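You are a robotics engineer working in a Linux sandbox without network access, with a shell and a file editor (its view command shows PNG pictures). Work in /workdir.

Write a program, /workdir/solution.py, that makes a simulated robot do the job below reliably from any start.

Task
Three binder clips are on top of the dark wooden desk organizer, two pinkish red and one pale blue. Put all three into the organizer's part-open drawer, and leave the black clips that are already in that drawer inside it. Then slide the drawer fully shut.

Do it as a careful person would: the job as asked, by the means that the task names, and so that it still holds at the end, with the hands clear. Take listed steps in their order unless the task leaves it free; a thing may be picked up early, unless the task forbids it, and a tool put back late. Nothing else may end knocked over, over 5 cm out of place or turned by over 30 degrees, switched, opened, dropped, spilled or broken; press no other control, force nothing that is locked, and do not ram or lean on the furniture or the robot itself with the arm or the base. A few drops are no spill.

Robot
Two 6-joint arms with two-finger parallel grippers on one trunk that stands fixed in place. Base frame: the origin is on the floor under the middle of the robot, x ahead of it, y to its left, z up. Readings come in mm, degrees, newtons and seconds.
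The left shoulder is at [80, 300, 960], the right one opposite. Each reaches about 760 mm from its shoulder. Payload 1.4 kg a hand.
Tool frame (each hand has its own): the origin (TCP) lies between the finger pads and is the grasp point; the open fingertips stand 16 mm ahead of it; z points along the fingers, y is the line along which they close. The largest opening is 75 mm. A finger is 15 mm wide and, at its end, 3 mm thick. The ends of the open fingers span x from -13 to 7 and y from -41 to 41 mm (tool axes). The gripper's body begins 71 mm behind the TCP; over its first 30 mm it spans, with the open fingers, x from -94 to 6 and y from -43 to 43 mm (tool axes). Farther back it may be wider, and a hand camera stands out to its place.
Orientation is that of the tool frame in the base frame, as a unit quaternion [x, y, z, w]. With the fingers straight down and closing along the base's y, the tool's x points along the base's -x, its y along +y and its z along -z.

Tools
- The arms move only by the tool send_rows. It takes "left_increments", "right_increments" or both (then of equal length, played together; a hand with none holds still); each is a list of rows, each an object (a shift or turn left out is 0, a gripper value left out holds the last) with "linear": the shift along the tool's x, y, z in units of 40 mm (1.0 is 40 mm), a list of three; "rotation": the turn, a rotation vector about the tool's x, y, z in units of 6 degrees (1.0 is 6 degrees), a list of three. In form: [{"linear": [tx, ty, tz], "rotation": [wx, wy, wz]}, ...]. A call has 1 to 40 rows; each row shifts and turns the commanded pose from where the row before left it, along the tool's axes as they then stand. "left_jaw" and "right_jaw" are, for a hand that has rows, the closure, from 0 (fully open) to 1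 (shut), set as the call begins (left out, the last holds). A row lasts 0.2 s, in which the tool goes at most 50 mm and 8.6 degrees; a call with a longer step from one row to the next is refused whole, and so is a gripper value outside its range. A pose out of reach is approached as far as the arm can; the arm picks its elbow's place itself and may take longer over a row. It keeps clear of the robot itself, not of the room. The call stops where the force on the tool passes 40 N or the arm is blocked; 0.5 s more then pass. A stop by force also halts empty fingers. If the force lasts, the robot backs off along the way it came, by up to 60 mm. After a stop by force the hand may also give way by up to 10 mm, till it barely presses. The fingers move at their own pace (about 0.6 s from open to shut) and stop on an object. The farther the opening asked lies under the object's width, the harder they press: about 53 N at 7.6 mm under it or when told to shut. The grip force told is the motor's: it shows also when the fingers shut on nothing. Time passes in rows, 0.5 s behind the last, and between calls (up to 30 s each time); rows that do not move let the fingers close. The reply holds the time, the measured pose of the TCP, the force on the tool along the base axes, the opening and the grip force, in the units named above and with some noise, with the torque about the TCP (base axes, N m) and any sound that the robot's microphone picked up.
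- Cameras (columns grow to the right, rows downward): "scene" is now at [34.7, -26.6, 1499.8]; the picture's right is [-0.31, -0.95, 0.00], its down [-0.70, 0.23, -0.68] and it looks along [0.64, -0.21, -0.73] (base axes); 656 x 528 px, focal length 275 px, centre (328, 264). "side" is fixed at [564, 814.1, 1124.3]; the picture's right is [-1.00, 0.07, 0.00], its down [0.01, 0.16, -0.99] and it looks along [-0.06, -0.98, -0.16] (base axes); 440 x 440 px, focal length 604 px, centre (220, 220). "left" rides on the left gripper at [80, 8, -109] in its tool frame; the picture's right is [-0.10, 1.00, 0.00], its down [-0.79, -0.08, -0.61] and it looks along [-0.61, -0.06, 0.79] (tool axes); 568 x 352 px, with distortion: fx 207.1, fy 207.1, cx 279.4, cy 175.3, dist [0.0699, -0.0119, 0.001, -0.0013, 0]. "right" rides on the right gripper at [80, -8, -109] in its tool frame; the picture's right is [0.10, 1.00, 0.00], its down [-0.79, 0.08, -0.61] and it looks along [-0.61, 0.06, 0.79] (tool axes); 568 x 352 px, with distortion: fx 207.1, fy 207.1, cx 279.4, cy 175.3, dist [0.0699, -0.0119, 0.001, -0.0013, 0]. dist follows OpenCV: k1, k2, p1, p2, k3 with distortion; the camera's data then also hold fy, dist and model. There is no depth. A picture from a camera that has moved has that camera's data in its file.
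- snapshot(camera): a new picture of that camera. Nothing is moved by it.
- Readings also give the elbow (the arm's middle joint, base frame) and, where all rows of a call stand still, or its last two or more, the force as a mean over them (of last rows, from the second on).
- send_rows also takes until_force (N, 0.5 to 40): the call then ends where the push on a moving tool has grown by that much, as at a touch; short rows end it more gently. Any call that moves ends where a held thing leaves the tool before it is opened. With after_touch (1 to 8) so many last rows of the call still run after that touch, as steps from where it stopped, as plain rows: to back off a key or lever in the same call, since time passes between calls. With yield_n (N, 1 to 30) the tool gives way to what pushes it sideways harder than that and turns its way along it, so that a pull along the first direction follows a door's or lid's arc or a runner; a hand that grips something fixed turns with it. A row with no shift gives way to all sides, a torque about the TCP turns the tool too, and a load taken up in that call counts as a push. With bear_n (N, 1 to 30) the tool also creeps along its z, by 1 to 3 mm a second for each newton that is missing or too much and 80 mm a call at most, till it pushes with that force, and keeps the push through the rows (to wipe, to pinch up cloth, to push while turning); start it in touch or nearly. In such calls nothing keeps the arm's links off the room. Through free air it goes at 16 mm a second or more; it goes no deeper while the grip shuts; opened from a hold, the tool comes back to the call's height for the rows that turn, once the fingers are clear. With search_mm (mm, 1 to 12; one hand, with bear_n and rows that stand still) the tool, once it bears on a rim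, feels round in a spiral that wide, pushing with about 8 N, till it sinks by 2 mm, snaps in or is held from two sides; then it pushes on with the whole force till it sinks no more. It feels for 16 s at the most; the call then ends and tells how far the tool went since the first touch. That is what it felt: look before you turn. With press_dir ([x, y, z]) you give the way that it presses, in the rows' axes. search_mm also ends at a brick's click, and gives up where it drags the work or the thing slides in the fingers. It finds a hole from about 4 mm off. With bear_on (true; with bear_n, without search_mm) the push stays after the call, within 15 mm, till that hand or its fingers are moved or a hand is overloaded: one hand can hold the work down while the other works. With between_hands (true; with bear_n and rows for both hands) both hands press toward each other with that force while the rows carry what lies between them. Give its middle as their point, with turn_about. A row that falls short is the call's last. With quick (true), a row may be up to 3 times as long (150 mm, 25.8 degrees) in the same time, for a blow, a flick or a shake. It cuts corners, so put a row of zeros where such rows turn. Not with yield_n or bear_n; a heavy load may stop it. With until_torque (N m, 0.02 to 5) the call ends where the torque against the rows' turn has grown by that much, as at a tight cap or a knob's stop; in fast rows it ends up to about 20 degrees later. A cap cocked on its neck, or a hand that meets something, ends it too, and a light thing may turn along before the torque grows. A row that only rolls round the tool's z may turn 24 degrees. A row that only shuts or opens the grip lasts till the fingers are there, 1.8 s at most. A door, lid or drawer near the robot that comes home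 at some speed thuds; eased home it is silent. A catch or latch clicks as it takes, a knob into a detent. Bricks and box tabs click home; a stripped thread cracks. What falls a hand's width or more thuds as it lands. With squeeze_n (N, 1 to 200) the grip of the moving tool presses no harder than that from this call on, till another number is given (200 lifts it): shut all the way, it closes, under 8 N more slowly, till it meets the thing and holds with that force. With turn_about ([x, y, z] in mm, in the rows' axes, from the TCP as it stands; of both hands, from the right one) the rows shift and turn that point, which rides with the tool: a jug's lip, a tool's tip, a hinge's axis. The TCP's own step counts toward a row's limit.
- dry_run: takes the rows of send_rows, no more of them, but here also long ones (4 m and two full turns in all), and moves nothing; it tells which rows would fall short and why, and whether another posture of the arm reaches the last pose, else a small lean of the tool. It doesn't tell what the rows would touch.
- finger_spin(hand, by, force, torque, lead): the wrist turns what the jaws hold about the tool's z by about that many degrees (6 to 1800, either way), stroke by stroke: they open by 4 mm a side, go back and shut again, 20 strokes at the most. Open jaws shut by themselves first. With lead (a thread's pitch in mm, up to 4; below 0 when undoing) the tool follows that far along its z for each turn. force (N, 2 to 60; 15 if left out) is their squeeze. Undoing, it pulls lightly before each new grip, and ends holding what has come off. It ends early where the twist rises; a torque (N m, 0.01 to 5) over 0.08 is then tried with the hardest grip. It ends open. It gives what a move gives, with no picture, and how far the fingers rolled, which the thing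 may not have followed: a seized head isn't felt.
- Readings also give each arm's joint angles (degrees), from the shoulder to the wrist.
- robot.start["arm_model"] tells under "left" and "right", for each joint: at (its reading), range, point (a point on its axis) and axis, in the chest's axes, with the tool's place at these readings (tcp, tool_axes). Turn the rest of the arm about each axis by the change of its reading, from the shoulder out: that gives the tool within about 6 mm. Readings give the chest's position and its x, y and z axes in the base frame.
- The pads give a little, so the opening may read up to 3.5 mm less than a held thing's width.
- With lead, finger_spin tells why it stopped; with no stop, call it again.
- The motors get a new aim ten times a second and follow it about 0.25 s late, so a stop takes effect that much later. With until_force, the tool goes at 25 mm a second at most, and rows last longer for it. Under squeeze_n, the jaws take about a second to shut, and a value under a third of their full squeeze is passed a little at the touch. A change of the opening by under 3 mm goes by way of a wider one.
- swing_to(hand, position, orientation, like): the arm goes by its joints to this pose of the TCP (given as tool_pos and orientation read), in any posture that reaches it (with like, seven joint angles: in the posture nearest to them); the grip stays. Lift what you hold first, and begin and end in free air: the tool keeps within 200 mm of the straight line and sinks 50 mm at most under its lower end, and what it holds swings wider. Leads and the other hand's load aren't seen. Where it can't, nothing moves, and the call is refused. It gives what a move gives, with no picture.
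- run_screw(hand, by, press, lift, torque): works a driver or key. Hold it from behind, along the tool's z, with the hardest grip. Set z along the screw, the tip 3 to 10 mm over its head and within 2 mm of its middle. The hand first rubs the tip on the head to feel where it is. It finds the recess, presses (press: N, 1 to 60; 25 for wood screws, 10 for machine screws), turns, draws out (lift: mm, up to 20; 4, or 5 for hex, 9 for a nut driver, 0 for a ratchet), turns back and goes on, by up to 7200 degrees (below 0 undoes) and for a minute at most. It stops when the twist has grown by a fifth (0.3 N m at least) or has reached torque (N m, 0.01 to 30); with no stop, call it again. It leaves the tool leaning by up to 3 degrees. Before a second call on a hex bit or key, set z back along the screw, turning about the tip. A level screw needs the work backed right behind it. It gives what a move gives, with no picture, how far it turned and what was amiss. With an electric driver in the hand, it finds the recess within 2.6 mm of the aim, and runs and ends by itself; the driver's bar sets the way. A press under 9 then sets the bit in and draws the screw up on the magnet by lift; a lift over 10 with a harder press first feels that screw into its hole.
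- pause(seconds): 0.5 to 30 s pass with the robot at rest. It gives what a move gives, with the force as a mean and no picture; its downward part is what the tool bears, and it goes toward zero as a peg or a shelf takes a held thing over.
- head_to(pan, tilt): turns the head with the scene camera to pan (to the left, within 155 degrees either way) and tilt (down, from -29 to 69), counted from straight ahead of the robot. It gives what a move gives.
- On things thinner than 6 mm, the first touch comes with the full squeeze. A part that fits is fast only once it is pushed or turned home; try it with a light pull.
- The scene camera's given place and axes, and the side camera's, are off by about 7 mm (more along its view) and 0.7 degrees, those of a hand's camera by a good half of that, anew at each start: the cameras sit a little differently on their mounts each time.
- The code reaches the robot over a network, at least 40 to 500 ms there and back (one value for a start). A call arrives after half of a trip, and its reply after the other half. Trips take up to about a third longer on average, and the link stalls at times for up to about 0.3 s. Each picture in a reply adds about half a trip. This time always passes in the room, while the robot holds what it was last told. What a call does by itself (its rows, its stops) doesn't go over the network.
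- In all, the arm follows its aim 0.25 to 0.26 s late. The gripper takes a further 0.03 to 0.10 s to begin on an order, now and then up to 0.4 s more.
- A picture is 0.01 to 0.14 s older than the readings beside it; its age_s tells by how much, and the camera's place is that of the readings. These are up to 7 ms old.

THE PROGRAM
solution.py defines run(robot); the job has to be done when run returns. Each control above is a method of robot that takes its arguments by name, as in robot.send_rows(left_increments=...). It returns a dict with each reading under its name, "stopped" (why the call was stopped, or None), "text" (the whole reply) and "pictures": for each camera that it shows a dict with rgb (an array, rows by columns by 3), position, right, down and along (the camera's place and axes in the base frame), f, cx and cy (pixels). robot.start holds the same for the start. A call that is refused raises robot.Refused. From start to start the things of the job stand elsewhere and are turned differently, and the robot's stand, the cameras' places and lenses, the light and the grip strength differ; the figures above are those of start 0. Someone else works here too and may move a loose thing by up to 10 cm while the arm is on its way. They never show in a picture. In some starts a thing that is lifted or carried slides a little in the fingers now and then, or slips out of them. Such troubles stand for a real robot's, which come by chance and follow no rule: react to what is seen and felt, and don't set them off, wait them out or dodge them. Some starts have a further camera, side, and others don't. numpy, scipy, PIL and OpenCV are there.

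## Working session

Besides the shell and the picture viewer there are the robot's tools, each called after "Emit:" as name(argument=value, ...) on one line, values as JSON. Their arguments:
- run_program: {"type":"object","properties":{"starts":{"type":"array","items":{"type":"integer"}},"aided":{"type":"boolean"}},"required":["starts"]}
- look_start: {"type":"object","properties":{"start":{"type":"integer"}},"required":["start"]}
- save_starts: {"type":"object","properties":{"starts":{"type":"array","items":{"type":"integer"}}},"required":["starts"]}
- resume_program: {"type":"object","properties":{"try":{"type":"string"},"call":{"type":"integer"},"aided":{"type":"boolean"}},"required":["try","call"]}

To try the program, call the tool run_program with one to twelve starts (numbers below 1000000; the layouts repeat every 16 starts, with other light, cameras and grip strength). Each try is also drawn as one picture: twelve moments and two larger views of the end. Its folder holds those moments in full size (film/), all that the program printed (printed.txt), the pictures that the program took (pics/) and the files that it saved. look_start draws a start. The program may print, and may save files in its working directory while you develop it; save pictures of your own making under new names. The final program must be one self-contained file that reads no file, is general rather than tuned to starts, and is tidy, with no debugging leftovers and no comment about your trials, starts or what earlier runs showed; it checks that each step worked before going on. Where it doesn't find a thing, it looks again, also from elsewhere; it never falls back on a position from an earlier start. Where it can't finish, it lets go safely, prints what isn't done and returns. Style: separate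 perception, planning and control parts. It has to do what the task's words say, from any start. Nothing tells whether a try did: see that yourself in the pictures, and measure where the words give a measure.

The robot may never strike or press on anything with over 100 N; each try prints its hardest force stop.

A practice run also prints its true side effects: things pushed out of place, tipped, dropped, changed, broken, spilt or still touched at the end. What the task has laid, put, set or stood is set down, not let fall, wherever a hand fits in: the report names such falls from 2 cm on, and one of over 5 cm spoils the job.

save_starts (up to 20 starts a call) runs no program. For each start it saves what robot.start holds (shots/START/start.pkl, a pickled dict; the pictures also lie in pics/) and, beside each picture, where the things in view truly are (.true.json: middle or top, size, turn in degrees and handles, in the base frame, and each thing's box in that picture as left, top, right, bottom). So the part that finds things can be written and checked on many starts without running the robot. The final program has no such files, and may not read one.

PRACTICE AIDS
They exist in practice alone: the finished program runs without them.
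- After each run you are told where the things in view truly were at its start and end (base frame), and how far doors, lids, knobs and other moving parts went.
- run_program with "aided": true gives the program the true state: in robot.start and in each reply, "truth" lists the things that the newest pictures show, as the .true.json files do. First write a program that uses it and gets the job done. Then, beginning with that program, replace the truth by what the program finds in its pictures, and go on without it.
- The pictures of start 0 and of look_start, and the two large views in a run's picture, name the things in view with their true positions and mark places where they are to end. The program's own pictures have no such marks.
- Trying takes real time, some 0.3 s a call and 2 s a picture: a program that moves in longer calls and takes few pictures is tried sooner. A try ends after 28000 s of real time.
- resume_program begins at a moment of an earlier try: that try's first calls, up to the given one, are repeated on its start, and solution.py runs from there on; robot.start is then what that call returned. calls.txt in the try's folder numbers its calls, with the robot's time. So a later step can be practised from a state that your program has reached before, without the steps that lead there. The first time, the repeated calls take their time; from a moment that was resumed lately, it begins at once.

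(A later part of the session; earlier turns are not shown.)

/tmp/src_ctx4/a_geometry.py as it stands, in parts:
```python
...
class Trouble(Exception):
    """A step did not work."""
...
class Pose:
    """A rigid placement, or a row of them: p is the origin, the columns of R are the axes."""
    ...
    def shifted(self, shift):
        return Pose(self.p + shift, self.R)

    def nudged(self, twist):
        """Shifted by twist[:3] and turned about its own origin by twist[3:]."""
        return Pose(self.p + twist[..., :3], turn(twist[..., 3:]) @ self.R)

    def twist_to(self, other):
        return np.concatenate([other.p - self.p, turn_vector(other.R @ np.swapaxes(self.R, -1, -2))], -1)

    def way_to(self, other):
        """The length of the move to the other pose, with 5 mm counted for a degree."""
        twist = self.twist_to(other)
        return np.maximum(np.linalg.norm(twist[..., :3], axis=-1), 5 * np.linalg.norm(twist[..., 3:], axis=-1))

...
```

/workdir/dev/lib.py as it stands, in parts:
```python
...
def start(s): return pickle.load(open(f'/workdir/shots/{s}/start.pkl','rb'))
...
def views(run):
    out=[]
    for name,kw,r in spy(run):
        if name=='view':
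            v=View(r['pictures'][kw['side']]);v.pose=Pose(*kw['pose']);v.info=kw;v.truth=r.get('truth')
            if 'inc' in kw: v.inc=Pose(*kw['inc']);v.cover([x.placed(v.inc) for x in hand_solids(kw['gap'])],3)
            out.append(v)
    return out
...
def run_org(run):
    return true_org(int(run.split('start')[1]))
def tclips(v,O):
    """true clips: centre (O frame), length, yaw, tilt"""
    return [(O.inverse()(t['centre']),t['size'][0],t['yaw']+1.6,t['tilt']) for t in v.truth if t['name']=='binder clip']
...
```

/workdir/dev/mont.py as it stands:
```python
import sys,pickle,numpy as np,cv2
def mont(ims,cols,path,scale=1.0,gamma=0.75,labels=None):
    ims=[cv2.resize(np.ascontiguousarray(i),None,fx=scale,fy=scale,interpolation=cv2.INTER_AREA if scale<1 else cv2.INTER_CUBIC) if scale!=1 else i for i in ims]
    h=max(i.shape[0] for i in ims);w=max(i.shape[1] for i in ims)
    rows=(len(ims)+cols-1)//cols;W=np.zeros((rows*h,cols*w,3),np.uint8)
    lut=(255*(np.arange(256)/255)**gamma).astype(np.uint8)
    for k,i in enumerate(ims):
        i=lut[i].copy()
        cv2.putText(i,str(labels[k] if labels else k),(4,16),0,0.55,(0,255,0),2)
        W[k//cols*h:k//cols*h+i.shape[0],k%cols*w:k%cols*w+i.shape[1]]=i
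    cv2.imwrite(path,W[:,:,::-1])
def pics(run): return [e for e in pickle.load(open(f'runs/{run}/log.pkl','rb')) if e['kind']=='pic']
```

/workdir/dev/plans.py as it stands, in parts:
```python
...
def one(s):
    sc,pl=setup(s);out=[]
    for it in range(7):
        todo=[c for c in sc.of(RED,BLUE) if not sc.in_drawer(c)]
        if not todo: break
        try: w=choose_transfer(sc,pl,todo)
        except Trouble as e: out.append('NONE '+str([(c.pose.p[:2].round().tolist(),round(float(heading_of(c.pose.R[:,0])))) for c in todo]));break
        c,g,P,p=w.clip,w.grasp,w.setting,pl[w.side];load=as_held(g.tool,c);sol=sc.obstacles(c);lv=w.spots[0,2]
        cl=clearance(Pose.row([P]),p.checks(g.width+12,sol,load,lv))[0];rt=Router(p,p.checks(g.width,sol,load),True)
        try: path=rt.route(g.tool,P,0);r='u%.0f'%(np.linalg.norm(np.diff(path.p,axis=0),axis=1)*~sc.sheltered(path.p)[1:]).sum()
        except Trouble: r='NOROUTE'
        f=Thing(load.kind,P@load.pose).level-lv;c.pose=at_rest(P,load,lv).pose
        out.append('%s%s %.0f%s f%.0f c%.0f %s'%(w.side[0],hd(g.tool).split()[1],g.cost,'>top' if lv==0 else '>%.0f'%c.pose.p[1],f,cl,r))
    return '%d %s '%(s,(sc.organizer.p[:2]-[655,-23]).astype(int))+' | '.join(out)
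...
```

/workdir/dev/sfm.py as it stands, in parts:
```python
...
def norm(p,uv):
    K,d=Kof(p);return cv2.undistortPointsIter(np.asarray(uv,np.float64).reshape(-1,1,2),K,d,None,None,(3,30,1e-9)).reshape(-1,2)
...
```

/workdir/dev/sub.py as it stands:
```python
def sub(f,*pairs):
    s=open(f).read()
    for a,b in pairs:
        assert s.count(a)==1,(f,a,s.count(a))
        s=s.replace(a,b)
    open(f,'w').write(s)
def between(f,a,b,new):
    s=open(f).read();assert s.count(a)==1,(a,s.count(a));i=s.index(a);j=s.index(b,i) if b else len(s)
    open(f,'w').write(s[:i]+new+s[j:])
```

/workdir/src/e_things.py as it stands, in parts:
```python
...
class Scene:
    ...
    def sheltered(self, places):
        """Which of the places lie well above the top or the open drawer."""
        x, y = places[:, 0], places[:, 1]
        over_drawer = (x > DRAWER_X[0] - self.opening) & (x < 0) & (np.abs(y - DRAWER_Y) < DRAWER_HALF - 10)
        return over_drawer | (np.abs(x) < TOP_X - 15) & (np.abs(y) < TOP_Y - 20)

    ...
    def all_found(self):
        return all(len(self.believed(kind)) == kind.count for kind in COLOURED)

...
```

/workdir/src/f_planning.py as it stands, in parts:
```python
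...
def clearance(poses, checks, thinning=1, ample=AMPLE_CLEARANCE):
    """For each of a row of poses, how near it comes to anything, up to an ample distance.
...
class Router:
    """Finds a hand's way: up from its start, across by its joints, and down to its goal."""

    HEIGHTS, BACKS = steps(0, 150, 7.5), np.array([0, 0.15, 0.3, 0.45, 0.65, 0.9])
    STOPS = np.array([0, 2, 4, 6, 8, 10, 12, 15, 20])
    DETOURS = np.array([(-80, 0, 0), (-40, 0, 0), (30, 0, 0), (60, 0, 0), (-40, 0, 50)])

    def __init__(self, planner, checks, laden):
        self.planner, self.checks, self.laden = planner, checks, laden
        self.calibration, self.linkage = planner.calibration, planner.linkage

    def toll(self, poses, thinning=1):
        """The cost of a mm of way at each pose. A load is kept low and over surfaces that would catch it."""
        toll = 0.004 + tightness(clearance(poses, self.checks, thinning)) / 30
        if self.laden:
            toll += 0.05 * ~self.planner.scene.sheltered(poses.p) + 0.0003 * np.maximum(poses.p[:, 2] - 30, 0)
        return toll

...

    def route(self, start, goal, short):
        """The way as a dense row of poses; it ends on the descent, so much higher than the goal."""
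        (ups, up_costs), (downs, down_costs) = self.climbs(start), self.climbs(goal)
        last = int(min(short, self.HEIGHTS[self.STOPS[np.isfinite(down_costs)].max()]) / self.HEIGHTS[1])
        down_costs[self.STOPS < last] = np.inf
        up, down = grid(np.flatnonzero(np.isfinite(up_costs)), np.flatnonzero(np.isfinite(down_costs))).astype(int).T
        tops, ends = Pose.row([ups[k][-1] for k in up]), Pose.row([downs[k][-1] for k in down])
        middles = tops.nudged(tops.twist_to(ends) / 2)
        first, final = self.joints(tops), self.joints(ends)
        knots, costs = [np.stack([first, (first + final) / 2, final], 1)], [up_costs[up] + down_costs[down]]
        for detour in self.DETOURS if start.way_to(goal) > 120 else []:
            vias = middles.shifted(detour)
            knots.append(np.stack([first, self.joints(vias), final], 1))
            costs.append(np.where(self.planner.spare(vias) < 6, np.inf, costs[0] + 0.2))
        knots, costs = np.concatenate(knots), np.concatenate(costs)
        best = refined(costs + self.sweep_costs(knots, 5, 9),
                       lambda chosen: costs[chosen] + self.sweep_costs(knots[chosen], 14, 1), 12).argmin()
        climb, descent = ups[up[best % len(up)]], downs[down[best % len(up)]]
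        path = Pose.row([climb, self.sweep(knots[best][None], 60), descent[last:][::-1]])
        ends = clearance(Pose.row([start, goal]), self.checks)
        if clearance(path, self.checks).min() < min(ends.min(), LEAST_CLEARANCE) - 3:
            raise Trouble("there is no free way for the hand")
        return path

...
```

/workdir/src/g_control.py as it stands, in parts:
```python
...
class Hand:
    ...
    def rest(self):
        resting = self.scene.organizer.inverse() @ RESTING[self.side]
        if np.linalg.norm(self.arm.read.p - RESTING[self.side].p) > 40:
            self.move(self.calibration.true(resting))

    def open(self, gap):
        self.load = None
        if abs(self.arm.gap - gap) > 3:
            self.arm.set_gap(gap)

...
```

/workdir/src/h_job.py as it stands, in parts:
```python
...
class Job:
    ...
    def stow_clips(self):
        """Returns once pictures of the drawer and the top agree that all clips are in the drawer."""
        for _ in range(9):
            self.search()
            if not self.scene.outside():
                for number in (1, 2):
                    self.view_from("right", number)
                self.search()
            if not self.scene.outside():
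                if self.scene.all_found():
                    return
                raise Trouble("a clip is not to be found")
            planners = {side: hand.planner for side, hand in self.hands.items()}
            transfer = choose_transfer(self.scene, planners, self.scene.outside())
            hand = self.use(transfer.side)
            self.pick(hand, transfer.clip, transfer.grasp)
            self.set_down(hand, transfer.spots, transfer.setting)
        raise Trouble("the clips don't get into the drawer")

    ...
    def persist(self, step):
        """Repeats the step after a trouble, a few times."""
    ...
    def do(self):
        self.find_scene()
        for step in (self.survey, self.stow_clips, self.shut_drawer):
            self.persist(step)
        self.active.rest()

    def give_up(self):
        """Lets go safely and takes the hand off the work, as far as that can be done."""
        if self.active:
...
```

Emit:
run_program(starts=[128,130,134,138,140,142,135,143], aided=true)

```text
start 128: the program ran to its end; ended at 687 s after 166 calls; force stops 0; side effects: none; picture: runs/015_start128/film.png
truly, at the start (base frame, mm): binder clip middle [618.0, 109.0, 858.0], turned -2.0 degrees; clip drawer top [568.0, -171.0, 766.0], turned -92.0 degrees; binder clip middle [673.0, 59.0, 858.0], turned -47.0 degrees; binder clip middle [587.0, 21.0, 858.0], turned -131.0 degrees; clip drawer middle [539.0, -170.0, 782.0], slid to 80.0 (shut 0.0, open 110.0); glasses case lid middle [607.0, -127.0, 870.0], turned to -0.0 degrees (shut 0.0, open 100.0); binder clip middle [563.0, -81.0, 784.0], turned -90.0 degrees; glasses case middle [607.0, -127.0, 850.0], turned -88.0 degrees; binder clip middle [560.0, -201.0,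 784.0], turned -10.0 degrees; binder clip middle [582.0, -141.0, 784.0], turned -50.0 degrees; binder clip middle [579.0, -261.0, 784.0], turned 30.0 degrees
truly, at the end (base frame, mm): binder clip middle [608.0, -167.0, 776.0], turned -11.0 degrees; binder clip middle [623.0, -122.0, 784.0], turned -10.0 degrees; binder clip middle [608.0, -248.0, 784.0], turned 176.0 degrees; clip drawer middle [619.0, -172.0, 782.0], slid to 0.0 (shut 0.0, open 110.0); staple remover middle [641.0, -457.0, 800.0], turned -160.0 degrees
truly, parts that move: clip drawer slides from 0 (shut) to 110 (open) mm: 80 at the start, -0 to 80.1 on the way, 0 at the end; glasses case lid turns from 0 (shut) to 100 (open) degrees: -0 at the start, -0 to -0 on the way, -0 at the end; stamp drawer slides from 0 (shut) to 110 (open) mm: 0 at the start, 0 to 0 on the way, 0 at the end; writing board slides from 0 (shut) to 300 (open) mm: 0 at the start, 0 to 0 on the way, 0 at the end
test drop at [-49. 130.  92.]
Trying again: the held thing left the tool.
Trying again: a clip is not where it was seen.
Trying again: there is no room to set the clip down.
Done: the three clips are in the drawer and it is shut.

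start 130: the program ran to its end; ended at 431 s after 104 calls; force stops 0; side effects: none; picture: runs/015_start130/film.png
truly, at the start (base frame, mm): binder clip middle [698.0, 284.0, 858.0], turned -138.0 degrees; clip drawer top [568.0, -121.0, 766.0], turned -92.0 degrees; binder clip middle [618.0, 220.0, 858.0], turned 175.0 degrees; binder clip middle [681.0, 151.0, 858.0], turned 37.0 degrees; clip drawer middle [539.0, -120.0, 782.0], slid to 80.0 (shut 0.0, open 110.0); binder clip middle [579.0, -211.0, 784.0], turned 30.0 degrees; binder clip middle [560.0, -151.0, 784.0], turned -10.0 degrees; staple remover middle [641.0, -407.0, 800.0], turned -160.0 degrees; composition book middle [665.0, -375.0, 770.0], turned -91.0 degrees; binder clip middle [582.0, -91.0, 784.0], turned -50.0 degrees; spiral notebook middle [660.0, -392.0, 756.0], turned -88.0 degrees; glasses case lid middle [607.0, -77.0, 870.0], turned to -0.0 degrees (shut 0.0, open 100.0); glasses case middle [607.0, -77.0, 850.0], turned -88.0 degrees; binder clip middle [563.0, -31.0, 784.0], turned -90.0 degrees; pen middle [731.0, -358.0, 849.0], turned -107.0 degrees; pencil middle [736.0, -325.0, 853.0], turned -83.0 degrees
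truly, at the end (base frame, mm): binder clip middle [628.0, -111.0, 784.0], turned 173.0 degrees; clip drawer top [648.0, -123.0, 766.0], turned -91.0 degrees; binder clip middle [621.0, -72.0, 784.0], turned 173.0 degrees; binder clip middle [606.0, -22.0, 784.0], turned 72.0 degrees; clip drawer middle [619.0, -122.0, 782.0], slid to 0.0 (shut 0.0, open 110.0); staple remover middle [641.0, -407.0, 800.0], turned -160.0 degrees
truly, parts that move: clip drawer slides from 0 (shut) to 110 (open) mm: 80 at the start, -0 to 80.5 on the way, 0 at the end; glasses case lid turns from 0 (shut) to 100 (open) degrees: -0 at the start, -0 to -0 on the way, -0 at the end; stamp drawer slides from 0 (shut) to 110 (open) mm: 0 at the start, 0 to 0 on the way, 0 at the end; berry box wall-side flap turns from -88 (shut) to 175 (open) degrees: 22 at the start, 22 to 22 on the way, 22 at the end; writing board slides from 0 (shut) to 300 (open) mm: 0 at the start, 0 to 0 on the way, 0 at the end; berry box rear flap turns from -88 (shut) to 175 (open) degrees: -0 at the start, -0 to -0 on the way, -0 at the end
test drop at [-51. 192.  88.]
Trying again: the held thing left the tool.
Trying again: there is no room to set the clip down.
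Done: the three clips are in the drawer and it is shut.

start 134: the program ran to its end; ended at 1850 s after 421 calls; force stops 0; side effects: binder clip on the floor; picture: runs/015_start134/film.png
truly, at the start (base frame, mm): binder clip middle [657.0, 305.0, 858.0], turned -172.0 degrees; clip drawer top [568.0, -121.0, 766.0], turned -92.0 degrees; binder clip middle [614.0, 51.0, 858.0], turned 155.0 degrees; binder clip middle [708.0, 123.0, 858.0], turned 175.0 degrees; clip drawer middle [539.0, -120.0, 782.0], slid to 80.0 (shut 0.0, open 110.0); glasses case lid middle [607.0, -77.0, 870.0], turned to -0.0 degrees (shut 0.0, open 100.0); binder clip middle [560.0, -151.0, 784.0], turned -10.0 degrees; glasses case middle [607.0, -77.0, 850.0], turned -88.0 degrees; binder clip middle [563.0, -31.0, 784.0], turned -90.0 degrees; binder clip middle [582.0, -91.0, 784.0], turned -50.0 degrees; binder clip middle [579.0, -211.0, 784.0], turned 30.0 degrees
truly, at the end (base frame, mm): binder clip middle [170.0, -420.0, 10.0], turned 154.0 degrees; clip drawer top [568.0, -121.0, 766.0], turned -92.0 degrees; binder clip middle [543.0, -115.0, 784.0], turned 176.0 degrees; binder clip middle [536.0, -73.0, 784.0], turned 177.0 degrees; clip drawer middle [539.0, -120.0, 782.0], slid to 80.2 (shut 0.0, open 110.0); staple remover middle [641.0, -407.0, 800.0], turned -160.0 degrees; binder clip middle [578.0, -211.0, 784.0], turned 30.0 degrees; binder clip middle [560.0, -151.0, 784.0], turned -10.0 degrees
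truly, parts that move: clip drawer slides from 0 (shut) to 110 (open) mm: 80 at the start, 80 to 80.2 on the way, 80.2 at the end; glasses case lid turns from 0 (shut) to 100 (open) degrees: -0 at the start, -0 to -0 on the way, -0 at the end; stamp drawer slides from 0 (shut) to 110 (open) mm: 0 at the start, 0 to 0 on the way, 0 at the end; berry box wall-side flap turns from -88 (shut) to 175 (open) degrees: 22 at the start, 22 to 22 on the way, 22 at the end; writing board slides from 0 (shut) to 300 (open) mm: 0 at the start, 0 to 0 on the way, 0 at the end
Trying again: a clip is not where it was seen.
test drop at [-149.   94.   43.]
Trying again: the held thing left the tool.
Trying again: a clip is not to be found.
Trying again: a clip is not to be found.
Trying again: a clip is not to be found.
Trying again: a clip is not to be found.
Trying again: a clip is not to be found.
Trying again: a clip is not to be found.
Trying again: a clip is not to be found.
Not done, as a clip is not to be found: 2 of the 3 clips are in the drawer, and it is not shut.

start 138: the program ran to its end; ended at 559 s after 139 calls; force stops 0; side effects: none; picture: runs/015_start138/film.png
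truly, at the start (base frame, mm): binder clip middle [718.0, 227.0, 858.0], turned -158.0 degrees; clip drawer top [568.0, -171.0, 766.0], turned -92.0 degrees; binder clip middle [648.0, 231.0, 858.0], turned 178.0 degrees; binder clip middle [695.0, 84.0, 858.0], turned -28.0 degrees; clip drawer middle [539.0, -170.0, 782.0], slid to 80.0 (shut 0.0, open 110.0); glasses case lid middle [607.0, -127.0, 870.0], turned to -0.0 degrees (shut 0.0, open 100.0); glasses case middle [607.0, -127.0, 850.0], turned -88.0 degrees; binder clip middle [563.0, -81.0, 784.0], turned -90.0 degrees; binder clip middle [560.0, -201.0, 784.0], turned -10.0 degrees; binder clip middle [582.0, -141.0, 784.0], turned -50.0 degrees; binder clip middle [579.0, -261.0, 784.0], turned 30.0 degrees; stamp drawer middle [627.0, 128.0, 782.0], slid to 0.0 (shut 0.0, open 110.0)
truly, at the end (base frame, mm): binder clip middle [617.0, -116.0, 784.0], turned 166.0 degrees; clip drawer top [648.0, -173.0, 766.0], turned -92.0 degrees; binder clip middle [604.0, -265.0, 784.0], turned 85.0 degrees; binder clip middle [623.0, -167.0, 784.0], turned -2.0 degrees; clip drawer middle [619.0, -172.0, 782.0], slid to 0.0 (shut 0.0, open 110.0); staple remover middle [641.0, -457.0, 800.0], turned -160.0 degrees; glasses case lid middle [607.0, -127.0, 870.0], turned to -0.0 degrees (shut 0.0, open 100.0)
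truly, parts that move: clip drawer slides from 0 (shut) to 110 (open) mm: 80 at the start, -0 to 80 on the way, 0 at the end; glasses case lid turns from 0 (shut) to 100 (open) degrees: -0 at the start, -0 to -0 on the way, -0 at the end; stamp drawer slides from 0 (shut) to 110 (open) mm: 0 at the start, 0 to 0 on the way, 0 at the end; berry box wall-side flap turns from -88 (shut) to 175 (open) degrees: 22 at the start, 22 to 22 on the way, 22 at the end; berry box rear flap turns from -88 (shut) to 175 (open) degrees: -0 at the start, -0 to -0 on the way, -0 at the end; writing board slides from 0 (shut) to 300 (open) mm: 0 at the start, 0 to 0 on the way, 0 at the end
test drop at [-20. 247.  47.]
Trying again: the held thing left the tool.
Trying again: a clip is no longer where it was seen.
Done: the three clips are in the drawer and it is shut.

start 140: the program ran to its end; ended at 438 s after 95 calls; force stops 0; side effects: none; picture: runs/015_start140/film.png
truly, at the start (base frame, mm): binder clip middle [578.0, 182.0, 858.0], turned -102.0 degrees; clip drawer top [568.0, -171.0, 766.0], turned -92.0 degrees; binder clip middle [615.0, 74.0, 858.0], turned 77.0 degrees; binder clip middle [608.0, 7.0, 858.0], turned -50.0 degrees; clip drawer middle [539.0, -170.0, 782.0], slid to 80.0 (shut 0.0, open 110.0); glasses case lid middle [607.0, -127.0, 870.0], turned to -0.0 degrees (shut 0.0, open 100.0); glasses case middle [607.0, -127.0, 850.0], turned -88.0 degrees; binder clip middle [560.0, -201.0, 784.0], turned -10.0 degrees; binder clip middle [563.0, -81.0, 784.0], turned -90.0 degrees; binder clip middle [582.0, -141.0, 784.0], turned -50.0 degrees; binder clip middle [579.0, -261.0, 784.0], turned 30.0 degrees; stamp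 drawer middle [627.0, 128.0, 782.0], slid to 0.0 (shut 0.0, open 110.0)
truly, at the end (base frame, mm): binder clip middle [632.0, -125.0, 784.0], turned -99.0 degrees; clip drawer top [648.0, -173.0, 766.0], turned -92.0 degrees; binder clip middle [618.0, -76.0, 784.0], turned 92.0 degrees; binder clip middle [616.0, -262.0, 784.0], turned -92.0 degrees; clip drawer middle [619.0, -172.0, 782.0], slid to 0.0 (shut 0.0, open 110.0); staple remover middle [641.0, -457.0, 800.0], turned -160.0 degrees; glasses case lid middle [607.0, -127.0, 870.0], turned to -0.0 degrees (shut 0.0, open 100.0)
truly, parts that move: clip drawer slides from 0 (shut) to 110 (open) mm: 80 at the start, -0 to 80.3 on the way, 0 at the end; glasses case lid turns from 0 (shut) to 100 (open) degrees: -0 at the start, -0 to -0 on the way, -0 at the end; stamp drawer slides from 0 (shut) to 110 (open) mm: 0 at the start, 0 to 0 on the way, 0 at the end; berry box wall-side flap turns from -88 (shut) to 175 (open) degrees: 22 at the start, 22 to 22 on the way, 22 at the end; writing board slides from 0 (shut) to 300 (open) mm: 0 at the start, 0 to 0 on the way, 0 at the end
test drop at [-96. 180.  45.]
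Trying again: the held thing left the tool.
Done: the three clips are in the drawer and it is shut.

start 142: the program ran to its end; ended at 429 s after 96 calls; force stops 0; side effects: none; picture: runs/015_start142/film.png
truly, at the start (base frame, mm): binder clip middle [659.0, 269.0, 858.0], turned 80.0 degrees; clip drawer top [618.0, -121.0, 766.0], turned -92.0 degrees; binder clip middle [635.0, 180.0, 858.0], turned -107.0 degrees; binder clip middle [651.0, 70.0, 858.0], turned -2.0 degrees; clip drawer middle [589.0, -120.0, 782.0], slid to 80.0 (shut 0.0, open 110.0); glasses case lid middle [657.0, -77.0, 870.0], turned to -0.0 degrees (shut 0.0, open 100.0); binder clip middle [610.0, -151.0, 784.0], turned -10.0 degrees
truly, at the end (base frame, mm): binder clip middle [673.0, -24.0, 784.0], turned 86.0 degrees; clip drawer top [698.0, -123.0, 766.0], turned -91.0 degrees; binder clip middle [693.0, -79.0, 786.0], turned -104.0 degrees; binder clip middle [670.0, -73.0, 784.0], turned 77.0 degrees; clip drawer middle [669.0, -122.0, 782.0], slid to 0.0 (shut 0.0, open 110.0)
truly, parts that move: clip drawer slides from 0 (shut) to 110 (open) mm: 80 at the start, -0 to 80 on the way, 0 at the end; glasses case lid turns from 0 (shut) to 100 (open) degrees: -0 at the start, -0 to -0 on the way, -0 at the end; stamp drawer slides from 0 (shut) to 110 (open) mm: 0 at the start, 0 to 0 on the way, 0 at the end; writing board slides from 0 (shut) to 300 (open) mm: 0 at the start, 0 to 0 on the way, 0 at the end; berry box wall-side flap turns from -88 (shut) to 175 (open) degrees: 22 at the start, 22 to 22 on the way, 22 at the end
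test drop at [-74.   4.  80.]
Trying again: the held thing left the tool.
Done: the three clips are in the drawer and it is shut.

start 135: the program ran to its end; ended at 536 s after 112 calls; force stops 0; side effects: none; picture: runs/015_start135/film.png
truly, at the start (base frame, mm): binder clip middle [693.0, 62.0, 858.0], turned 107.0 degrees; clip drawer top [568.0, -221.0, 766.0], turned -92.0 degrees; binder clip middle [582.0, 160.0, 858.0], turned 108.0 degrees; binder clip middle [612.0, 19.0, 858.0], turned -155.0 degrees; clip drawer middle [539.0, -220.0, 782.0], slid to 80.0 (shut 0.0, open 110.0); glasses case lid middle [607.0, -177.0, 870.0], turned to -0.0 degrees (shut 0.0, open 100.0); binder clip middle [563.0, -131.0, 784.0], turned -90.0 degrees; glasses case middle [607.0, -177.0, 850.0], turned -88.0 degrees; binder clip middle [560.0, -251.0, 784.0], turned -10.0 degrees; binder clip middle [582.0, -191.0, 784.0], turned -50.0 degrees
truly, at the end (base frame, mm): binder clip middle [622.0, -210.0, 784.0], turned 2.0 degrees; binder clip middle [615.0, -150.0, 776.0], turned -3.0 degrees; binder clip middle [615.0, -295.0, 784.0], turned 179.0 degrees; clip drawer middle [619.0, -222.0, 782.0], slid to 0.0 (shut 0.0, open 110.0); glasses case lid middle [607.0, -177.0, 870.0], turned to -0.0 degrees (shut 0.0, open 100.0); glasses case middle [607.0, -177.0, 850.0], turned -88.0 degrees; staple remover middle [641.0, -507.0, 800.0], turned -160.0 degrees
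truly, parts that move: clip drawer slides from 0 (shut) to 110 (open) mm: 80 at the start, -0 to 80.1 on the way, 0 at the end; glasses case lid turns from 0 (shut) to 100 (open) degrees: -0 at the start, -0 to -0 on the way, -0 at the end; stamp drawer slides from 0 (shut) to 110 (open) mm: 0 at the start, 0 to 0 on the way, 0 at the end; writing board slides from 0 (shut) to 300 (open) mm: 0 at the start, 0 to 0 on the way, 0 at the end
test drop at [-49. 124.  73.]
Trying again: the held thing left the tool.
Done: the three clips are in the drawer and it is shut.

start 143: the program ran to its end; ended at 359 s after 79 calls; force stops 0; side effects: binder clip was dropped, not set down; binder clip was let fall 10 cm into its place; picture: runs/015_start143/film.png
truly, at the start (base frame, mm): binder clip middle [716.0, 254.0, 858.0], turned 35.0 degrees; clip drawer top [568.0, -121.0, 766.0], turned -92.0 degrees; binder clip middle [590.0, 62.0, 858.0], turned 99.0 degrees; binder clip middle [687.0, 159.0, 858.0], turned 109.0 degrees; clip drawer middle [539.0, -120.0, 782.0], slid to 80.0 (shut 0.0, open 110.0); binder clip middle [579.0, -211.0, 784.0], turned 30.0 degrees; binder clip middle [560.0, -151.0, 784.0], turned -10.0 degrees; staple remover middle [641.0, -407.0, 800.0], turned -160.0 degrees; binder clip middle [582.0, -91.0, 784.0], turned -50.0 degrees; composition book middle [665.0, -375.0, 770.0], turned -91.0 degrees; spiral notebook middle [660.0, -392.0, 756.0], turned -88.0 degrees; glasses case lid middle [607.0, -77.0, 870.0], turned to -0.0 degrees (shut 0.0, open 100.0); glasses case middle [607.0, -77.0, 850.0], turned -88.0 degrees; binder clip middle [563.0, -31.0, 784.0], turned -90.0 degrees; pen middle [731.0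, -358.0, 849.0], turned -107.0 degrees; pencil cup middle [735.0, -342.0, 829.0], turned -90.0 degrees
truly, at the end (base frame, mm): binder clip middle [605.0, -25.0, 784.0], turned 86.0 degrees; clip drawer top [648.0, -123.0, 766.0], turned -91.0 degrees; binder clip middle [660.0, -120.0, 782.0], turned -42.0 degrees; binder clip middle [620.0, -80.0, 784.0], turned 86.0 degrees; clip drawer middle [619.0, -122.0, 782.0], slid to 0.0 (shut 0.0, open 110.0); staple remover middle [641.0, -407.0, 800.0], turned -160.0 degrees
truly, parts that move: clip drawer slides from 0 (shut) to 110 (open) mm: 80 at the start, -0 to 80 on the way, 0 at the end; glasses case lid turns from 0 (shut) to 100 (open) degrees: -0 at the start, -0 to -0 on the way, -0 at the end; stamp drawer slides from 0 (shut) to 110 (open) mm: 0 at the start, 0 to 0 on the way, 0 at the end; writing board slides from 0 (shut) to 300 (open) mm: 0 at the start, 0 to 0 on the way, 0 at the end; berry box wall-side flap turns from -88 (shut) to 175 (open) degrees: 22 at the start, 22 to 22 on the way, 22 at the end; berry box rear flap turns from -88 (shut) to 175 (open) degrees: -0 at the start, -0 to -0 on the way, -0 at the end
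test drop at [-99. -38.  80.]
Trying again: the held thing left the tool.
Done: the three clips are in the drawer and it is shut.
```

```bash
cd /workdir; cat src/*.py > solution.py; grep -c "INJ\|spy" solution.py; for s in 128 130 134 138; do echo "== $s"; grep -n "PLAN\|TROUBLE in \(stow\|setting\|close\)\|INJECT\|GRIP\|freed\|NOT ARR" runs/015_start$s/trace.txt | head -22 | cut -c1-175; done
```

```text
0
== 128
14:PLAN left red[-43 131   0] y-0 d2.4 (1, 19.0, 32, 10, 0.8) [-51.4 131.3  38.1] h-0 t38 0.9 -> [-122.   -92.9  -27.6] h-6 t45 6.3 21s
25:  GRIP gap 17.2 [-48.7 130.5  37.9] h0 t38
28:INJECT at 4 of 27 [-48.8 130.   92.3] h-0 t38
29:  TROUBLE in stow_clips the held thing left the tool
34:  freed
36:PLAN right red[-70  40   0] y52 d2.0 (1, 19.0, 30, 5, 0.0) [-74.7  34.3  29.9] h52 t48 0.6 -> [-120.3 -247.7  -35.9] h-3 t35 2.1 12s
48:  GRIP gap 17.4 [-71.8  41.6  31. ] h50 t48
62:PLAN left blu[15 84  0] y134 d2.3 (1, 19.0, 32, 10, 0.8) [ 7.2 90.5 35.7] h-41 t53 1.9 -> [-115.7 -100.2  -32.2] h-6 t45 6.3 12s
73:  GRIP gap 17.3 [ 9.9 89.4 33.2] h-40 t53
88:PLAN left red[-39 115  11]LYING y-3 d2.6 (2, 35.5, 18, 9, 0.7) [-47.6  97.6  19.9] h-3 t38 5.3 -> [-75.6  45.2  25.7] h18 t50 16.7 11s
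100:  GRIP gap 35.6 [-46.7  94.8  17.6] h-4 t38
114:PLAN left red[-72  65  11]LYING y18 d3.0 (0, 41, 7, 9, 0.0) [-73.4  66.3  19.3] h-67 t42 5.0 -> [-87.1  37.8  22.2] h18 t45 16.1 12s
125:  GRIP gap 40.3 [-73.6  69.9  23.4] h-68 t42
139:PLAN left red[-85  38  11]LYING y108 d1.7 (0, 41, 7, 9, 0.0) [-86.2  38.2  19.3] h13 t42 4.9 -> [-77.6  62.4  26.9] h-54 t35 16.3 9s
151:  GRIP gap 15.7 [-74.   43.2  27.9] h12 t45
165:PLAN right red[-64  76   0] y41 d3.7 (1, 19.0, 30, 5, 0.0) [-68.7  71.5  29.6] h41 t50 0.8 -> [-116.4 -142.7  -37.1] h-3 t40 3.5 12s
171:  TROUBLE in stow_clips a clip is not where it was seen
176:  freed
181:PLAN left red[21 37  0] y38 d4.3 (0, 16.0, 32, 10, 0.8) [13.9 43.5 35.3] h-42 t55 3.0 -> [-124.9  -51.4  -27.6] h-6 t40 7.8 11s
192:  GRIP gap 43.3 [12.7 38.5 14.8] h-43 t52
193:  TROUBLE in setting_near there is no room to set the clip down
194:  TROUBLE in stow_clips there is no room to set the clip down
== 130
14:PLAN left blu[-44 193   0] y-3 d3.0 (1, 19.0, 32, 10, 0.8) [-52.2 193.4  38.8] h-3 t32 0.8 -> [-122.3  -99.9  -31.5] h-6 t40 3.8 9s
24:  GRIP gap 17.3 [-50.5 191.9  37.2] h-5 t32
27:INJECT at 4 of 29 [-50.9 192.   88.2] h-5 t32
28:  TROUBLE in stow_clips the held thing left the tool
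33:  freed
35:PLAN left blu[-57 200   0] y-1 d3.6 (1, 19.0, 32, 10, 0.8) [-65.2 200.3  38.8] h-1 t32 0.8 -> [-122.3  -99.9  -31.5] h-6 t40 3.8 9s
45:  GRIP gap 17.3 [-66.2 200.3  37.3] h-3 t33
61:PLAN left red[ 36 258   0] y43 d1.9 (1, 19.0, 32, 10, 0.8) [ 28.  253.   35.3] h33 t55 2.7 -> [-119.4 -135.2  -31. ] h-6 t45 6.4 13s
71:  GRIP gap 17.3 [ 27.6 252.1  29. ] h33 t55
85:PLAN left red[ 23 124   0] y40 d1.9 (0, 16.0, 32, 10, 0.8) [ 16.  130.9  35.3] h-45 t55 2.3 -> [-129.7  -59.2  -30.8] h3 t35 6.5 10s
95:  GRIP gap 39.9 [ 16.1 130.1  30.9] h-47 t55
96:  TROUBLE in setting_near there is no room to set the clip down
97:  TROUBLE in stow_clips there is no room to set the clip down
110:  freed
112:PLAN left red[  0 122   0] y38 d3.0 (0, 16.0, 32, 10, 0.8) [ -7.  128.8  36.1] h-47 t50 1.7 -> [-126.5  -52.3  -30.8] h3 t35 5.0 10s
122:  GRIP gap 19.2 [ -5.9 122.7  31.3] h-49 t50
== 134
14:PLAN left blu[-44  23   0] y160 d2.6 (1, 19.0, 32, 10, 0.8) [-52.1  26.4  37.3] h-20 t42 1.0 -> [-119.3 -100.6  -32.6] h-3 t40 3.6 13s
19:  TROUBLE in stow_clips a clip is not where it was seen
24:  freed
26:PLAN left red[ -5 279   0] y7 d3.3 (1, 19.0, 32, 10, 0.8) [-13.7 277.7  37.7] h7 t40 1.0 -> [-122.2  -99.5  -30.9] h-12 t35 4.4 9s
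36:  GRIP gap 17.3 [-11.8 277.1  33.1] h10 t40
39:INJECT at 19 of 38 [-148.9   94.    42.6] h4 t37
41:  TROUBLE in stow_clips the held thing left the tool
46:  freed
73:PLAN left red[51 99  0] y177 d2.1 (1, 19.0, 32, 10, 0.8) [ 41.5 100.4  35.3] h-8 t55 2.7 -> [-118.8 -100.6  -31. ] h-3 t45 5.3 4s
86:  GRIP gap 17.5 [ 44.7 100.2  34.4] h-10 t55
125:PLAN left blu[33 -3  0] y149 d2.7 (1, 19.0, 32, 10, 0.8) [25.1  2.6 34.8] h-36 t58 4.7 -> [-115.4 -141.3  -29.1] h-12 t50 10.3 8s
137:  GRIP gap 17.2 [26.2 -0.2 33.6] h-35 t57
207:  TROUBLE in stow_clips a clip is not to be found
212:  freed
269:  TROUBLE in stow_clips a clip is not to be found
274:  freed
331:  TROUBLE in stow_clips a clip is not to be found
336:  freed
393:  TROUBLE in stow_clips a clip is not to be found
398:  freed
455:  TROUBLE in stow_clips a clip is not to be found
460:  freed
== 138
14:PLAN left blu[-16 255   0] y8 d4.3 (1, 19.0, 30, 5, 0.0) [-22.2 254.2  31.1] h8 t37 0.1 -> [-70.5  36.8  35.4] h-51 t50 7.2 15s
26:  GRIP gap 17.5 [-20.2 255.1  32. ] h5 t38
29:INJECT at 3 of 20 [-19.6 247.1  46.8] h2 t38
30:  TROUBLE in stow_clips the held thing left the tool
43:  freed
45:PLAN left blu[-21 241   0] y1 d3.0 (1, 19.0, 30, 5, 0.0) [-27.9 240.5  31.1] h1 t37 0.1 -> [-70.5  51.8  35.4] h-51 t50 6.5 14s
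57:  GRIP gap 17.3 [-26.9 240.3  27. ] h-0 t37
71:PLAN right blu[-63  43   0] y128 d2.5 (0, 16.0, 32, 10, 0.8) [-69.7  37.7  37.3] h38 t42 1.1 -> [-122.  -247.6  -31.4] h-3 t35 1.9 16s
82:  GRIP gap 12.0 [-67.1  39.2  33.9] h37 t43
96:PLAN left red[ 38 110   0] y154 d2.2 (1, 19.0, 30, 5, 0.0) [ 31.5 113.1  29.3] h-26 t53 1.4 -> [-72.8  27.   34.6] h21 t65 7.0 8s
108:  GRIP gap 17.4 [ 29.9 108.4  29.8] h-29 t53
122:PLAN right red[-63  32   0] y-159 d3.0 (1, 19.0, 30, 5, 0.0) [-69.4  29.2  30.6] h21 t42 0.2 -> [-121.3 -136.   -37.2] h0 t35 1.7 14s
131:  TROUBLE in close_in a clip is no longer where it was seen
132:  TROUBLE in stow_clips a clip is no longer where it was seen
137:  freed
139:PLAN left red[ 57 252   0] y24 d2.2 (1, 19.0, 32, 10, 0.8) [ 47.5 248.2  35.3] h19 t55 2.4 -> [-118.8  -99.1  -27. ] h-15 t45 7.4 11s
150:  GRIP gap 17.4 [ 46.8 247.9  34.2] h19 t55
166:PLAN right red[ 1 38  0] y22 d2.0 (1, 19.0, 30, 5, 0.0) [-4.8 33.4 29. ] h37 t55 2.7 -> [-113.6 -143.   -37.7] h0 t45 5.1 11s
177:  GRIP gap 17.3 [-4.7 33.6 24.3] h39 t55
```

```bash
cd /workdir; sed -n 139,212p runs/015_start128/trace.txt | grep -v "   go " | cut -c1-190; python3 - <<'E'
import sys; sys.path.insert(0,'/workdir/dev')
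from lib import *
run='015_start128';O=run_org(run)
for k,v in enumerate(views(run)):
    if 27<k<42: print(k,[(p.round().astype(int).tolist(),int(y),int(t)) for p,l,y,t in tclips(v,O) if p[1]>-10])
E
```

```text
PLAN left red[-85  38  11]LYING y108 d1.7 (0, 41, 7, 9, 0.0) [-86.2  38.2  19.3] h13 t42 4.9 -> [-77.6  62.4  26.9] h-54 t35 16.3 9s
  open 69 -> 69.2 [-88.4  39.1 112.8] h18 t44
V26 left [-87.5  37.3  74. ] h14 t42 sup 0.86/171 op 80.5 corr [-0.8 -2.  -1. ] 
     | red[-77  40   0] y107 d1.7
  open 69 -> 69.2 [-87.5  37.3  74. ] h14 t42
V27 left [-86.9  40.5  54.9] h13 t45 sup 0.76/182 op 80.5 corr [0.6 1.8 0.4] 
V28 left [-77.   40.7  53.9] h12 t45 sup 0.75/174 op 80.5 corr [-0.4 -2.1  0.2] 
  close_in shift [12.1  4.3 -6.2]
  GRIP gap 15.7 [-74.   43.2  27.9] h12 t45
  setting [-69.9  81.7  38.7] h-54 t40 clear 14.0 fall 3.0
V29 left [-71.7  83.  115.8] h-54 t40 sup 0.49/111 op 80.1 corr [-1.7  1.1  1.2] load [  2.   -1.  -10.6]
     | red[-119 -227  -74] y-4 d3.0, blu[-112 -101  -74] y-7 d2.6
  setting [-64.2  75.2  32.1] h-54 t40 clear 14.0 fall 3.0
V30 left [-62.7  76.   63.5] h-54 t40 sup 0.52/143 op 80.1 corr [2.1 0.2 0.2] 
  open 28 -> 27.2 [-63.7  75.5  33. ] h-54 t40
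V31 left [-63.6  77.5 125.7] h-54 t40 sup 0.50/104 op 80.1 corr [-0.8  0.8  0.4] 
     | red[-125 -229  -74] y-7 d3.4, red[-64  76   0] y41 d3.7, blu[-111 -101  -74] y-7 d2.6
SCENE gre[ -48 -106    0] y89 d5.4, bla[-91 -59 -74] y91 d2.9, bla[ -71 -121  -74] y132 d2.7, bla[ -72 -241  -74] y31 d3.3, bla[ -94 -180  -74] y-5 d2.6, red[-125 -229  -74] y-7 d3.4, blu[-1
PLAN right red[-64  76   0] y41 d3.7 (1, 19.0, 30, 5, 0.0) [-68.7  71.5  29.6] h41 t50 0.8 -> [-116.4 -142.7  -37.1] h-3 t40 3.5 12s
  open 50 -> 49.3 [-375.  -393.   174.5] h-16 t15
V32 right [-68.4  70.5  75.6] h41 t50 sup 0.80/137 op 80.1 corr [ 0.2 -2.  -1.9] 
     | red[13 42 11]LYING y32 d2.7
  TROUBLE in stow_clips a clip is not where it was seen
  open 49 -> 49.3 [-68.4  70.5  75.6] h41 t50
V33 right [-68.   69.1 127.2] h41 t50 sup 0.00/84 op 80.1 corr [-0.   0.1  0.1] 
     | blu[ 71 140   0] y99 d4.8
  freed
V34 right [-241.6 -152.6  142. ] h-1 t18 sup 0.78/285 op 80.0 corr [-0.1  0.1 -0.1] 
     | red[21 37  0] y38 d4.3, bla[-94 -61 -74] y93 d3.3, bla[ -94 -180  -74] y-5 d2.6, bla[ -71 -241  -74] y24 d3.5, bla[ -71 -121  -74] y132 d2.7, bla[ -92 -105  -74] y154 d4.6
SCENE gre[ -48 -106    0] y89 d5.4, bla[-94 -61 -74] y93 d3.3, bla[ -71 -121  -74] y132 d2.7, bla[ -71 -241  -74] y24 d3.5, bla[ -94 -180  -74] y-5 d2.6, red[-125 -229  -74] y-7 d3.4, blu[-1
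PLAN left red[21 37  0] y38 d4.3 (0, 16.0, 32, 10, 0.8) [13.9 43.5 35.3] h-42 t55 3.0 -> [-124.9  -51.4  -27.6] h-6 t40 7.8 11s
  open 69 -> 69.2 [-370.9  429.6  181.9] h15 t7
V35 left [15.4 43.8 85.2] h-42 t55 sup 0.47/49 op 80.0 corr [ 0.6 -0.2 -0.1] 
     | red[15 39 11]LYING y32 d1.7
  open 69 -> 69.2 [15.4 43.8 85.2] h-42 t55
V36 left [ 7.8 41.2 36.3] h-43 t52 sup 0.64/59 op 80.0 corr [ 0.5 -0.1 -0.9] 
  close_in shift [ 0.4 -0.3  0.1]
  GRIP gap 43.3 [12.7 38.5 14.8] h-43 t52
  TROUBLE in setting_near there is no room to set the clip down
  TROUBLE in stow_clips there is no room to set the clip down
  setting [-57.3  52.6  25.1] h-36 t40 clear 9.5 fall 3.0
V37 left [-57.5  52.4  94.5] h-36 t39 sup 0.52/116 op 80.1 corr [ 0.5 -0.7 -0.2] load [ 0.5 -0.1 -1.4]
     | red[-122 -229  -74] y-3 d2.9, blu[-110 -102  -74] y169 d2.4
  setting [-56.   52.   24.5] h-36 t40 clear 8.9 fall 3.0
V38 left [-57.2  50.4  54.3] h-36 t39 sup 0.55/148 op 79.9 corr [-0.2 -1.2 -0.8] 
  open 55 -> 55.2 [-56.9  52.   24.4] h-36 t40
V39 left [-56.4  52.6 117.5] h-36 t40 sup 0.48/118 op 79.8 corr [0.5 0.8 1.1] 
     | red[-59  56  11]LYING y38 d1.7, red[-122 -228  -74] y-6 d2.8, blu[-110 -101  -74] y167 d2.7
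  freed
SCENE gre[ -48 -106    0] y89 d5.4, bla[-93 -61 -74] y93 d3.3, bla[ -71 -121  -74] y132 d2.7, bla[ -71 -241  -74] y24 d3.5, bla[ -94 -180  -74] y-5 d2.6, red[-122 -228  -74] y-6 d2.8, blu[-1
PLAN right red[-59  56  11]LYING y38 d1.7 (2, 35.5, 18, 9, 0.7) [-55.1  36.7  19. ] h38 t45 8.2 -> [-128.8 -160.3  -36.5] h-3 t30 19.9 9s
  open 64 -> 64.4 [-374.4 -392.   173.3] h-15 t15
28 [([-66, 43, 10], 108, 93)]
29 [([-66, 74, 95], 40, 98)]
30 [([-58, 70, 44], 40, 98)]
31 [([-59, 69, 10], 40, 93)]
32 [([23, 26, 10], 32, 93)]
33 [([23, 26, 10], 32, 93)]
34 [([23, 26, 10], 32, 93)]
35 [([23, 26, 10], 32, 93)]
36 [([23, 26, 10], 32, 93)]
37 [([-45, 43, 85], 39, 106)]
38 [([-45, 41, 46], 39, 106)]
39 [([-48, 42, 10], 38, 93)]
40 [([-48, 42, 10], 38, 93)]
41 [([-48, 42, 10], 38, 93)]
```

```bash
cd /workdir; cat > /tmp/e5.py <<'E'
exec(open('dev/sub.py').read())
sub('src/f_planning.py',
 ('''    DETOURS = np.array([(-80, 0, 0), (-40, 0, 0), (30, 0, 0), (60, 0, 0), (-40, 0, 50)])
''','''    DETOURS = np.array([(-80, 0, 0), (-40, 0, 0), (30, 0, 0), (60, 0, 0), (-40, 0, 50)])
    # Places above the corner where the top and the open drawer meet.
    GATES = np.array([(-78, 20, 60), (-78, 0, 85), (-90, -15, 85), (-100, 0, 60), (-60, -10, 100)])
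'''),
 ('''    def route(self, start, goal, short):''','''    def vias(self, tops, ends):
        """Rows of poses that may be passed between the tops and the ends."""
        twists = tops.twist_to(ends)
        if tops.way_to(ends).min() > 120:
            for detour in self.DETOURS:
                yield tops.nudged(twists / 2).shifted(detour)
        for gate in self.GATES if self.laden else []:
            before, after = (np.linalg.norm(poses.p - gate, axis=1, keepdims=True) for poses in (tops, ends))
            yield Pose(gate + 0 * tops.p, tops.nudged(twists * before / (before + after)).R)

    def route(self, start, goal, short):'''),
 ('''        middles = tops.nudged(tops.twist_to(ends) / 2)
''',''),
 ('''        for detour in self.DETOURS if start.way_to(goal) > 120 else []:
            vias = middles.shifted(detour)
''','''        for vias in self.vias(tops, ends) if start.way_to(goal) > 120 else []:
'''),
 ('''        if tops.way_to(ends).min() > 120:
            for detour in self.DETOURS:
                yield tops.nudged(twists / 2).shifted(detour)
''','''        for detour in self.DETOURS:
            yield tops.nudged(twists / 2).shifted(detour)
'''),
 ('toll += 0.05 * ~','toll += 0.1 * ~'))
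sub('src/h_job.py',
 ('''        """Returns once pictures of the drawer and the top agree that all clips are in the drawer."""''',
  '''        """Returns once fresh pictures of the drawer and the top show no clip outside the drawer."""'''),
 ('''                if self.scene.all_found():
                    return
                raise Trouble("a clip is not to be found")
''','''                return
'''),
 ('''            self.persist(step)
        self.active.rest()
''','''            self.persist(step)
        if not self.scene.all_found():
            raise Trouble("a clip is nowhere to be seen")
        self.active.rest()
'''))
sub('dev/plans.py',("r='u%.0f'%(np.linalg.norm(np.diff(path.p,axis=0),axis=1)*~sc.sheltered(path.p)[1:]).sum()",
  "r='u%.0f z%.0f m%.0f'%((np.linalg.norm(np.diff(path.p,axis=0),axis=1)*~sc.sheltered(path.p)[1:]).sum(),path.p[:,2].max(),clearance(path,rt.checks)[np.linalg.norm((path.p-path.p[0])[:,:2],axis=1).clip(0,np.linalg.norm((path.p-path.p[-1])[:,:2],axis=1))>25].min(initial=14))"))
E
python3 /tmp/e5.py; time OMP_NUM_THREADS=1 OPENBLAS_NUM_THREADS=1 python3 dev/plans.py 0 16
```

```text
0 [0 0] lt37 1>-94 f7 c6 u61 z98 m8 | rt43 0>-227 f3 c9 u0 z86 m10 | lt53 1>top f3 c14 u0 z48 m14 | rt42 1>-136 f3 c11 u0 z100 m14
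1 [  0 -50] rt55 2>-248 f3 c7 u0 z100 m14 | lt48 2>top f3 c14 u0 z55 m14 | rt40 0>-136 f3 c7 u0 z100 m10 | rt45 2>-94 f3 c8 u0 z100 m9
2 [ 0 50] lt32 0>-94 f3 c6 u32 z85 m9 | lt55 3>-136 f3 c7 u0 z100 m10 | lt55 2>-52 f3 c6 u15 z100 m10
3 [0 0] rt63 3>-227 f3 c10 u0 z100 m11 | rt53 1>-136 f3 c8 u0 z100 m14 | lt55 5>-51 f7 c6 u13 z100 m12
4 [50  0] rt58 2>-248 f3 c7 u35 z100 m14 | lt58 2>-52 f7 c6 u65 z60 m6 | lt58 6>top f3 c14 u0 z47 m13 | rt55 2>-143 f3 c7 u0 z100 m14
5 [  0 -50] lt48 1>top f3 c14 u0 z50 m9 | rt38 0>-241 f3 c7 u0 z86 m10 | rt50 2>-143 f3 c8 u28 z100 m14 | lt58 5>top f3 c14 u0 z54 m14 | rt37 1>-94 f3 c10 u0 z100 m10
6 [ 0 50] lt40 1>-101 f3 c7 u0 z100 m8 | lt38 1>-143 f3 c6 u13 z100 m14 | lt55 2>top f3 c14 u0 z68 m14 | rt48 1>-220 f3 c9 u0 z102 m14
7 [  0 -50] rt63 3>-248 f3 c7 u36 z100 m6 | rt48 1>-136 f3 c8 u0 z100 m14 | lt60 4>top f3 c14 u0 z52 m14 | rt38 0>-94 f3 c6 u0 z100 m10
8 [  0 -50] rt62 3>-227 f3 c9 u0 z100 m11 | rt48 1>-136 f3 c9 u21 z100 m14 | rt58 3>-87 f3 c7 u0 z100 m11
9 [0 0] rt45 2>-248 f3 c10 u0 z101 m10 | lt55 2>-108 f7 c6 u2 z100 m11 | lt55 4>-49 f3 c4 u57 z60 m7
10 [0 0] lt37 1>-94 f7 c5 u61 z85 m8 | lt52 1>top f3 c14 u0 z49 m14 | rt43 1>-241 f3 c11 u0 z101 m14 | lt55 2>top f3 c14 u0 z54 m14 | rt45 0>-136 f3 c9 u0 z100 m14
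11 [ 0 50] lt40 1>-101 f3 c7 u23 z117 m8 | lt50 2>-143 f3 c5 u16 z100 m7 | lt50 2>-52 f3 c8 u67 z60 m11
12 [0 0] lt33 1>-52 f7 c5 u255 z54 m11 | lt40 1>-101 f3 c6 u28 z113 m12 | rt42 3>-241 f3 c11 u0 z100 m11
13 [0 0] rt53 1>-241 f3 c8 u0 z85 m11 | rt65 4>-136 f3 c9 u0 z100 m12 | lt55 2>-94 f7 c6 u0 z110 m10
14 [50 50] rt65 4>-227 f3 c8 u0 z100 m13 | lt37 1>-101 f7 c7 u101 z85 m6 | lt38 1>-52 f7 c6 u113 z62 m14
15 [ 0 50] rt50 2>-248 f3 c8 u0 z101 m14 | lt53 2>-108 f3 c7 u0 z100 m13 | lt55 3>top f3 c14 u0 z53 m14 | lt42 1>-52 f3 c8 u26 z112 m9
real	6m14.228s
user	11m2.462s
sys	0m32.003s
```

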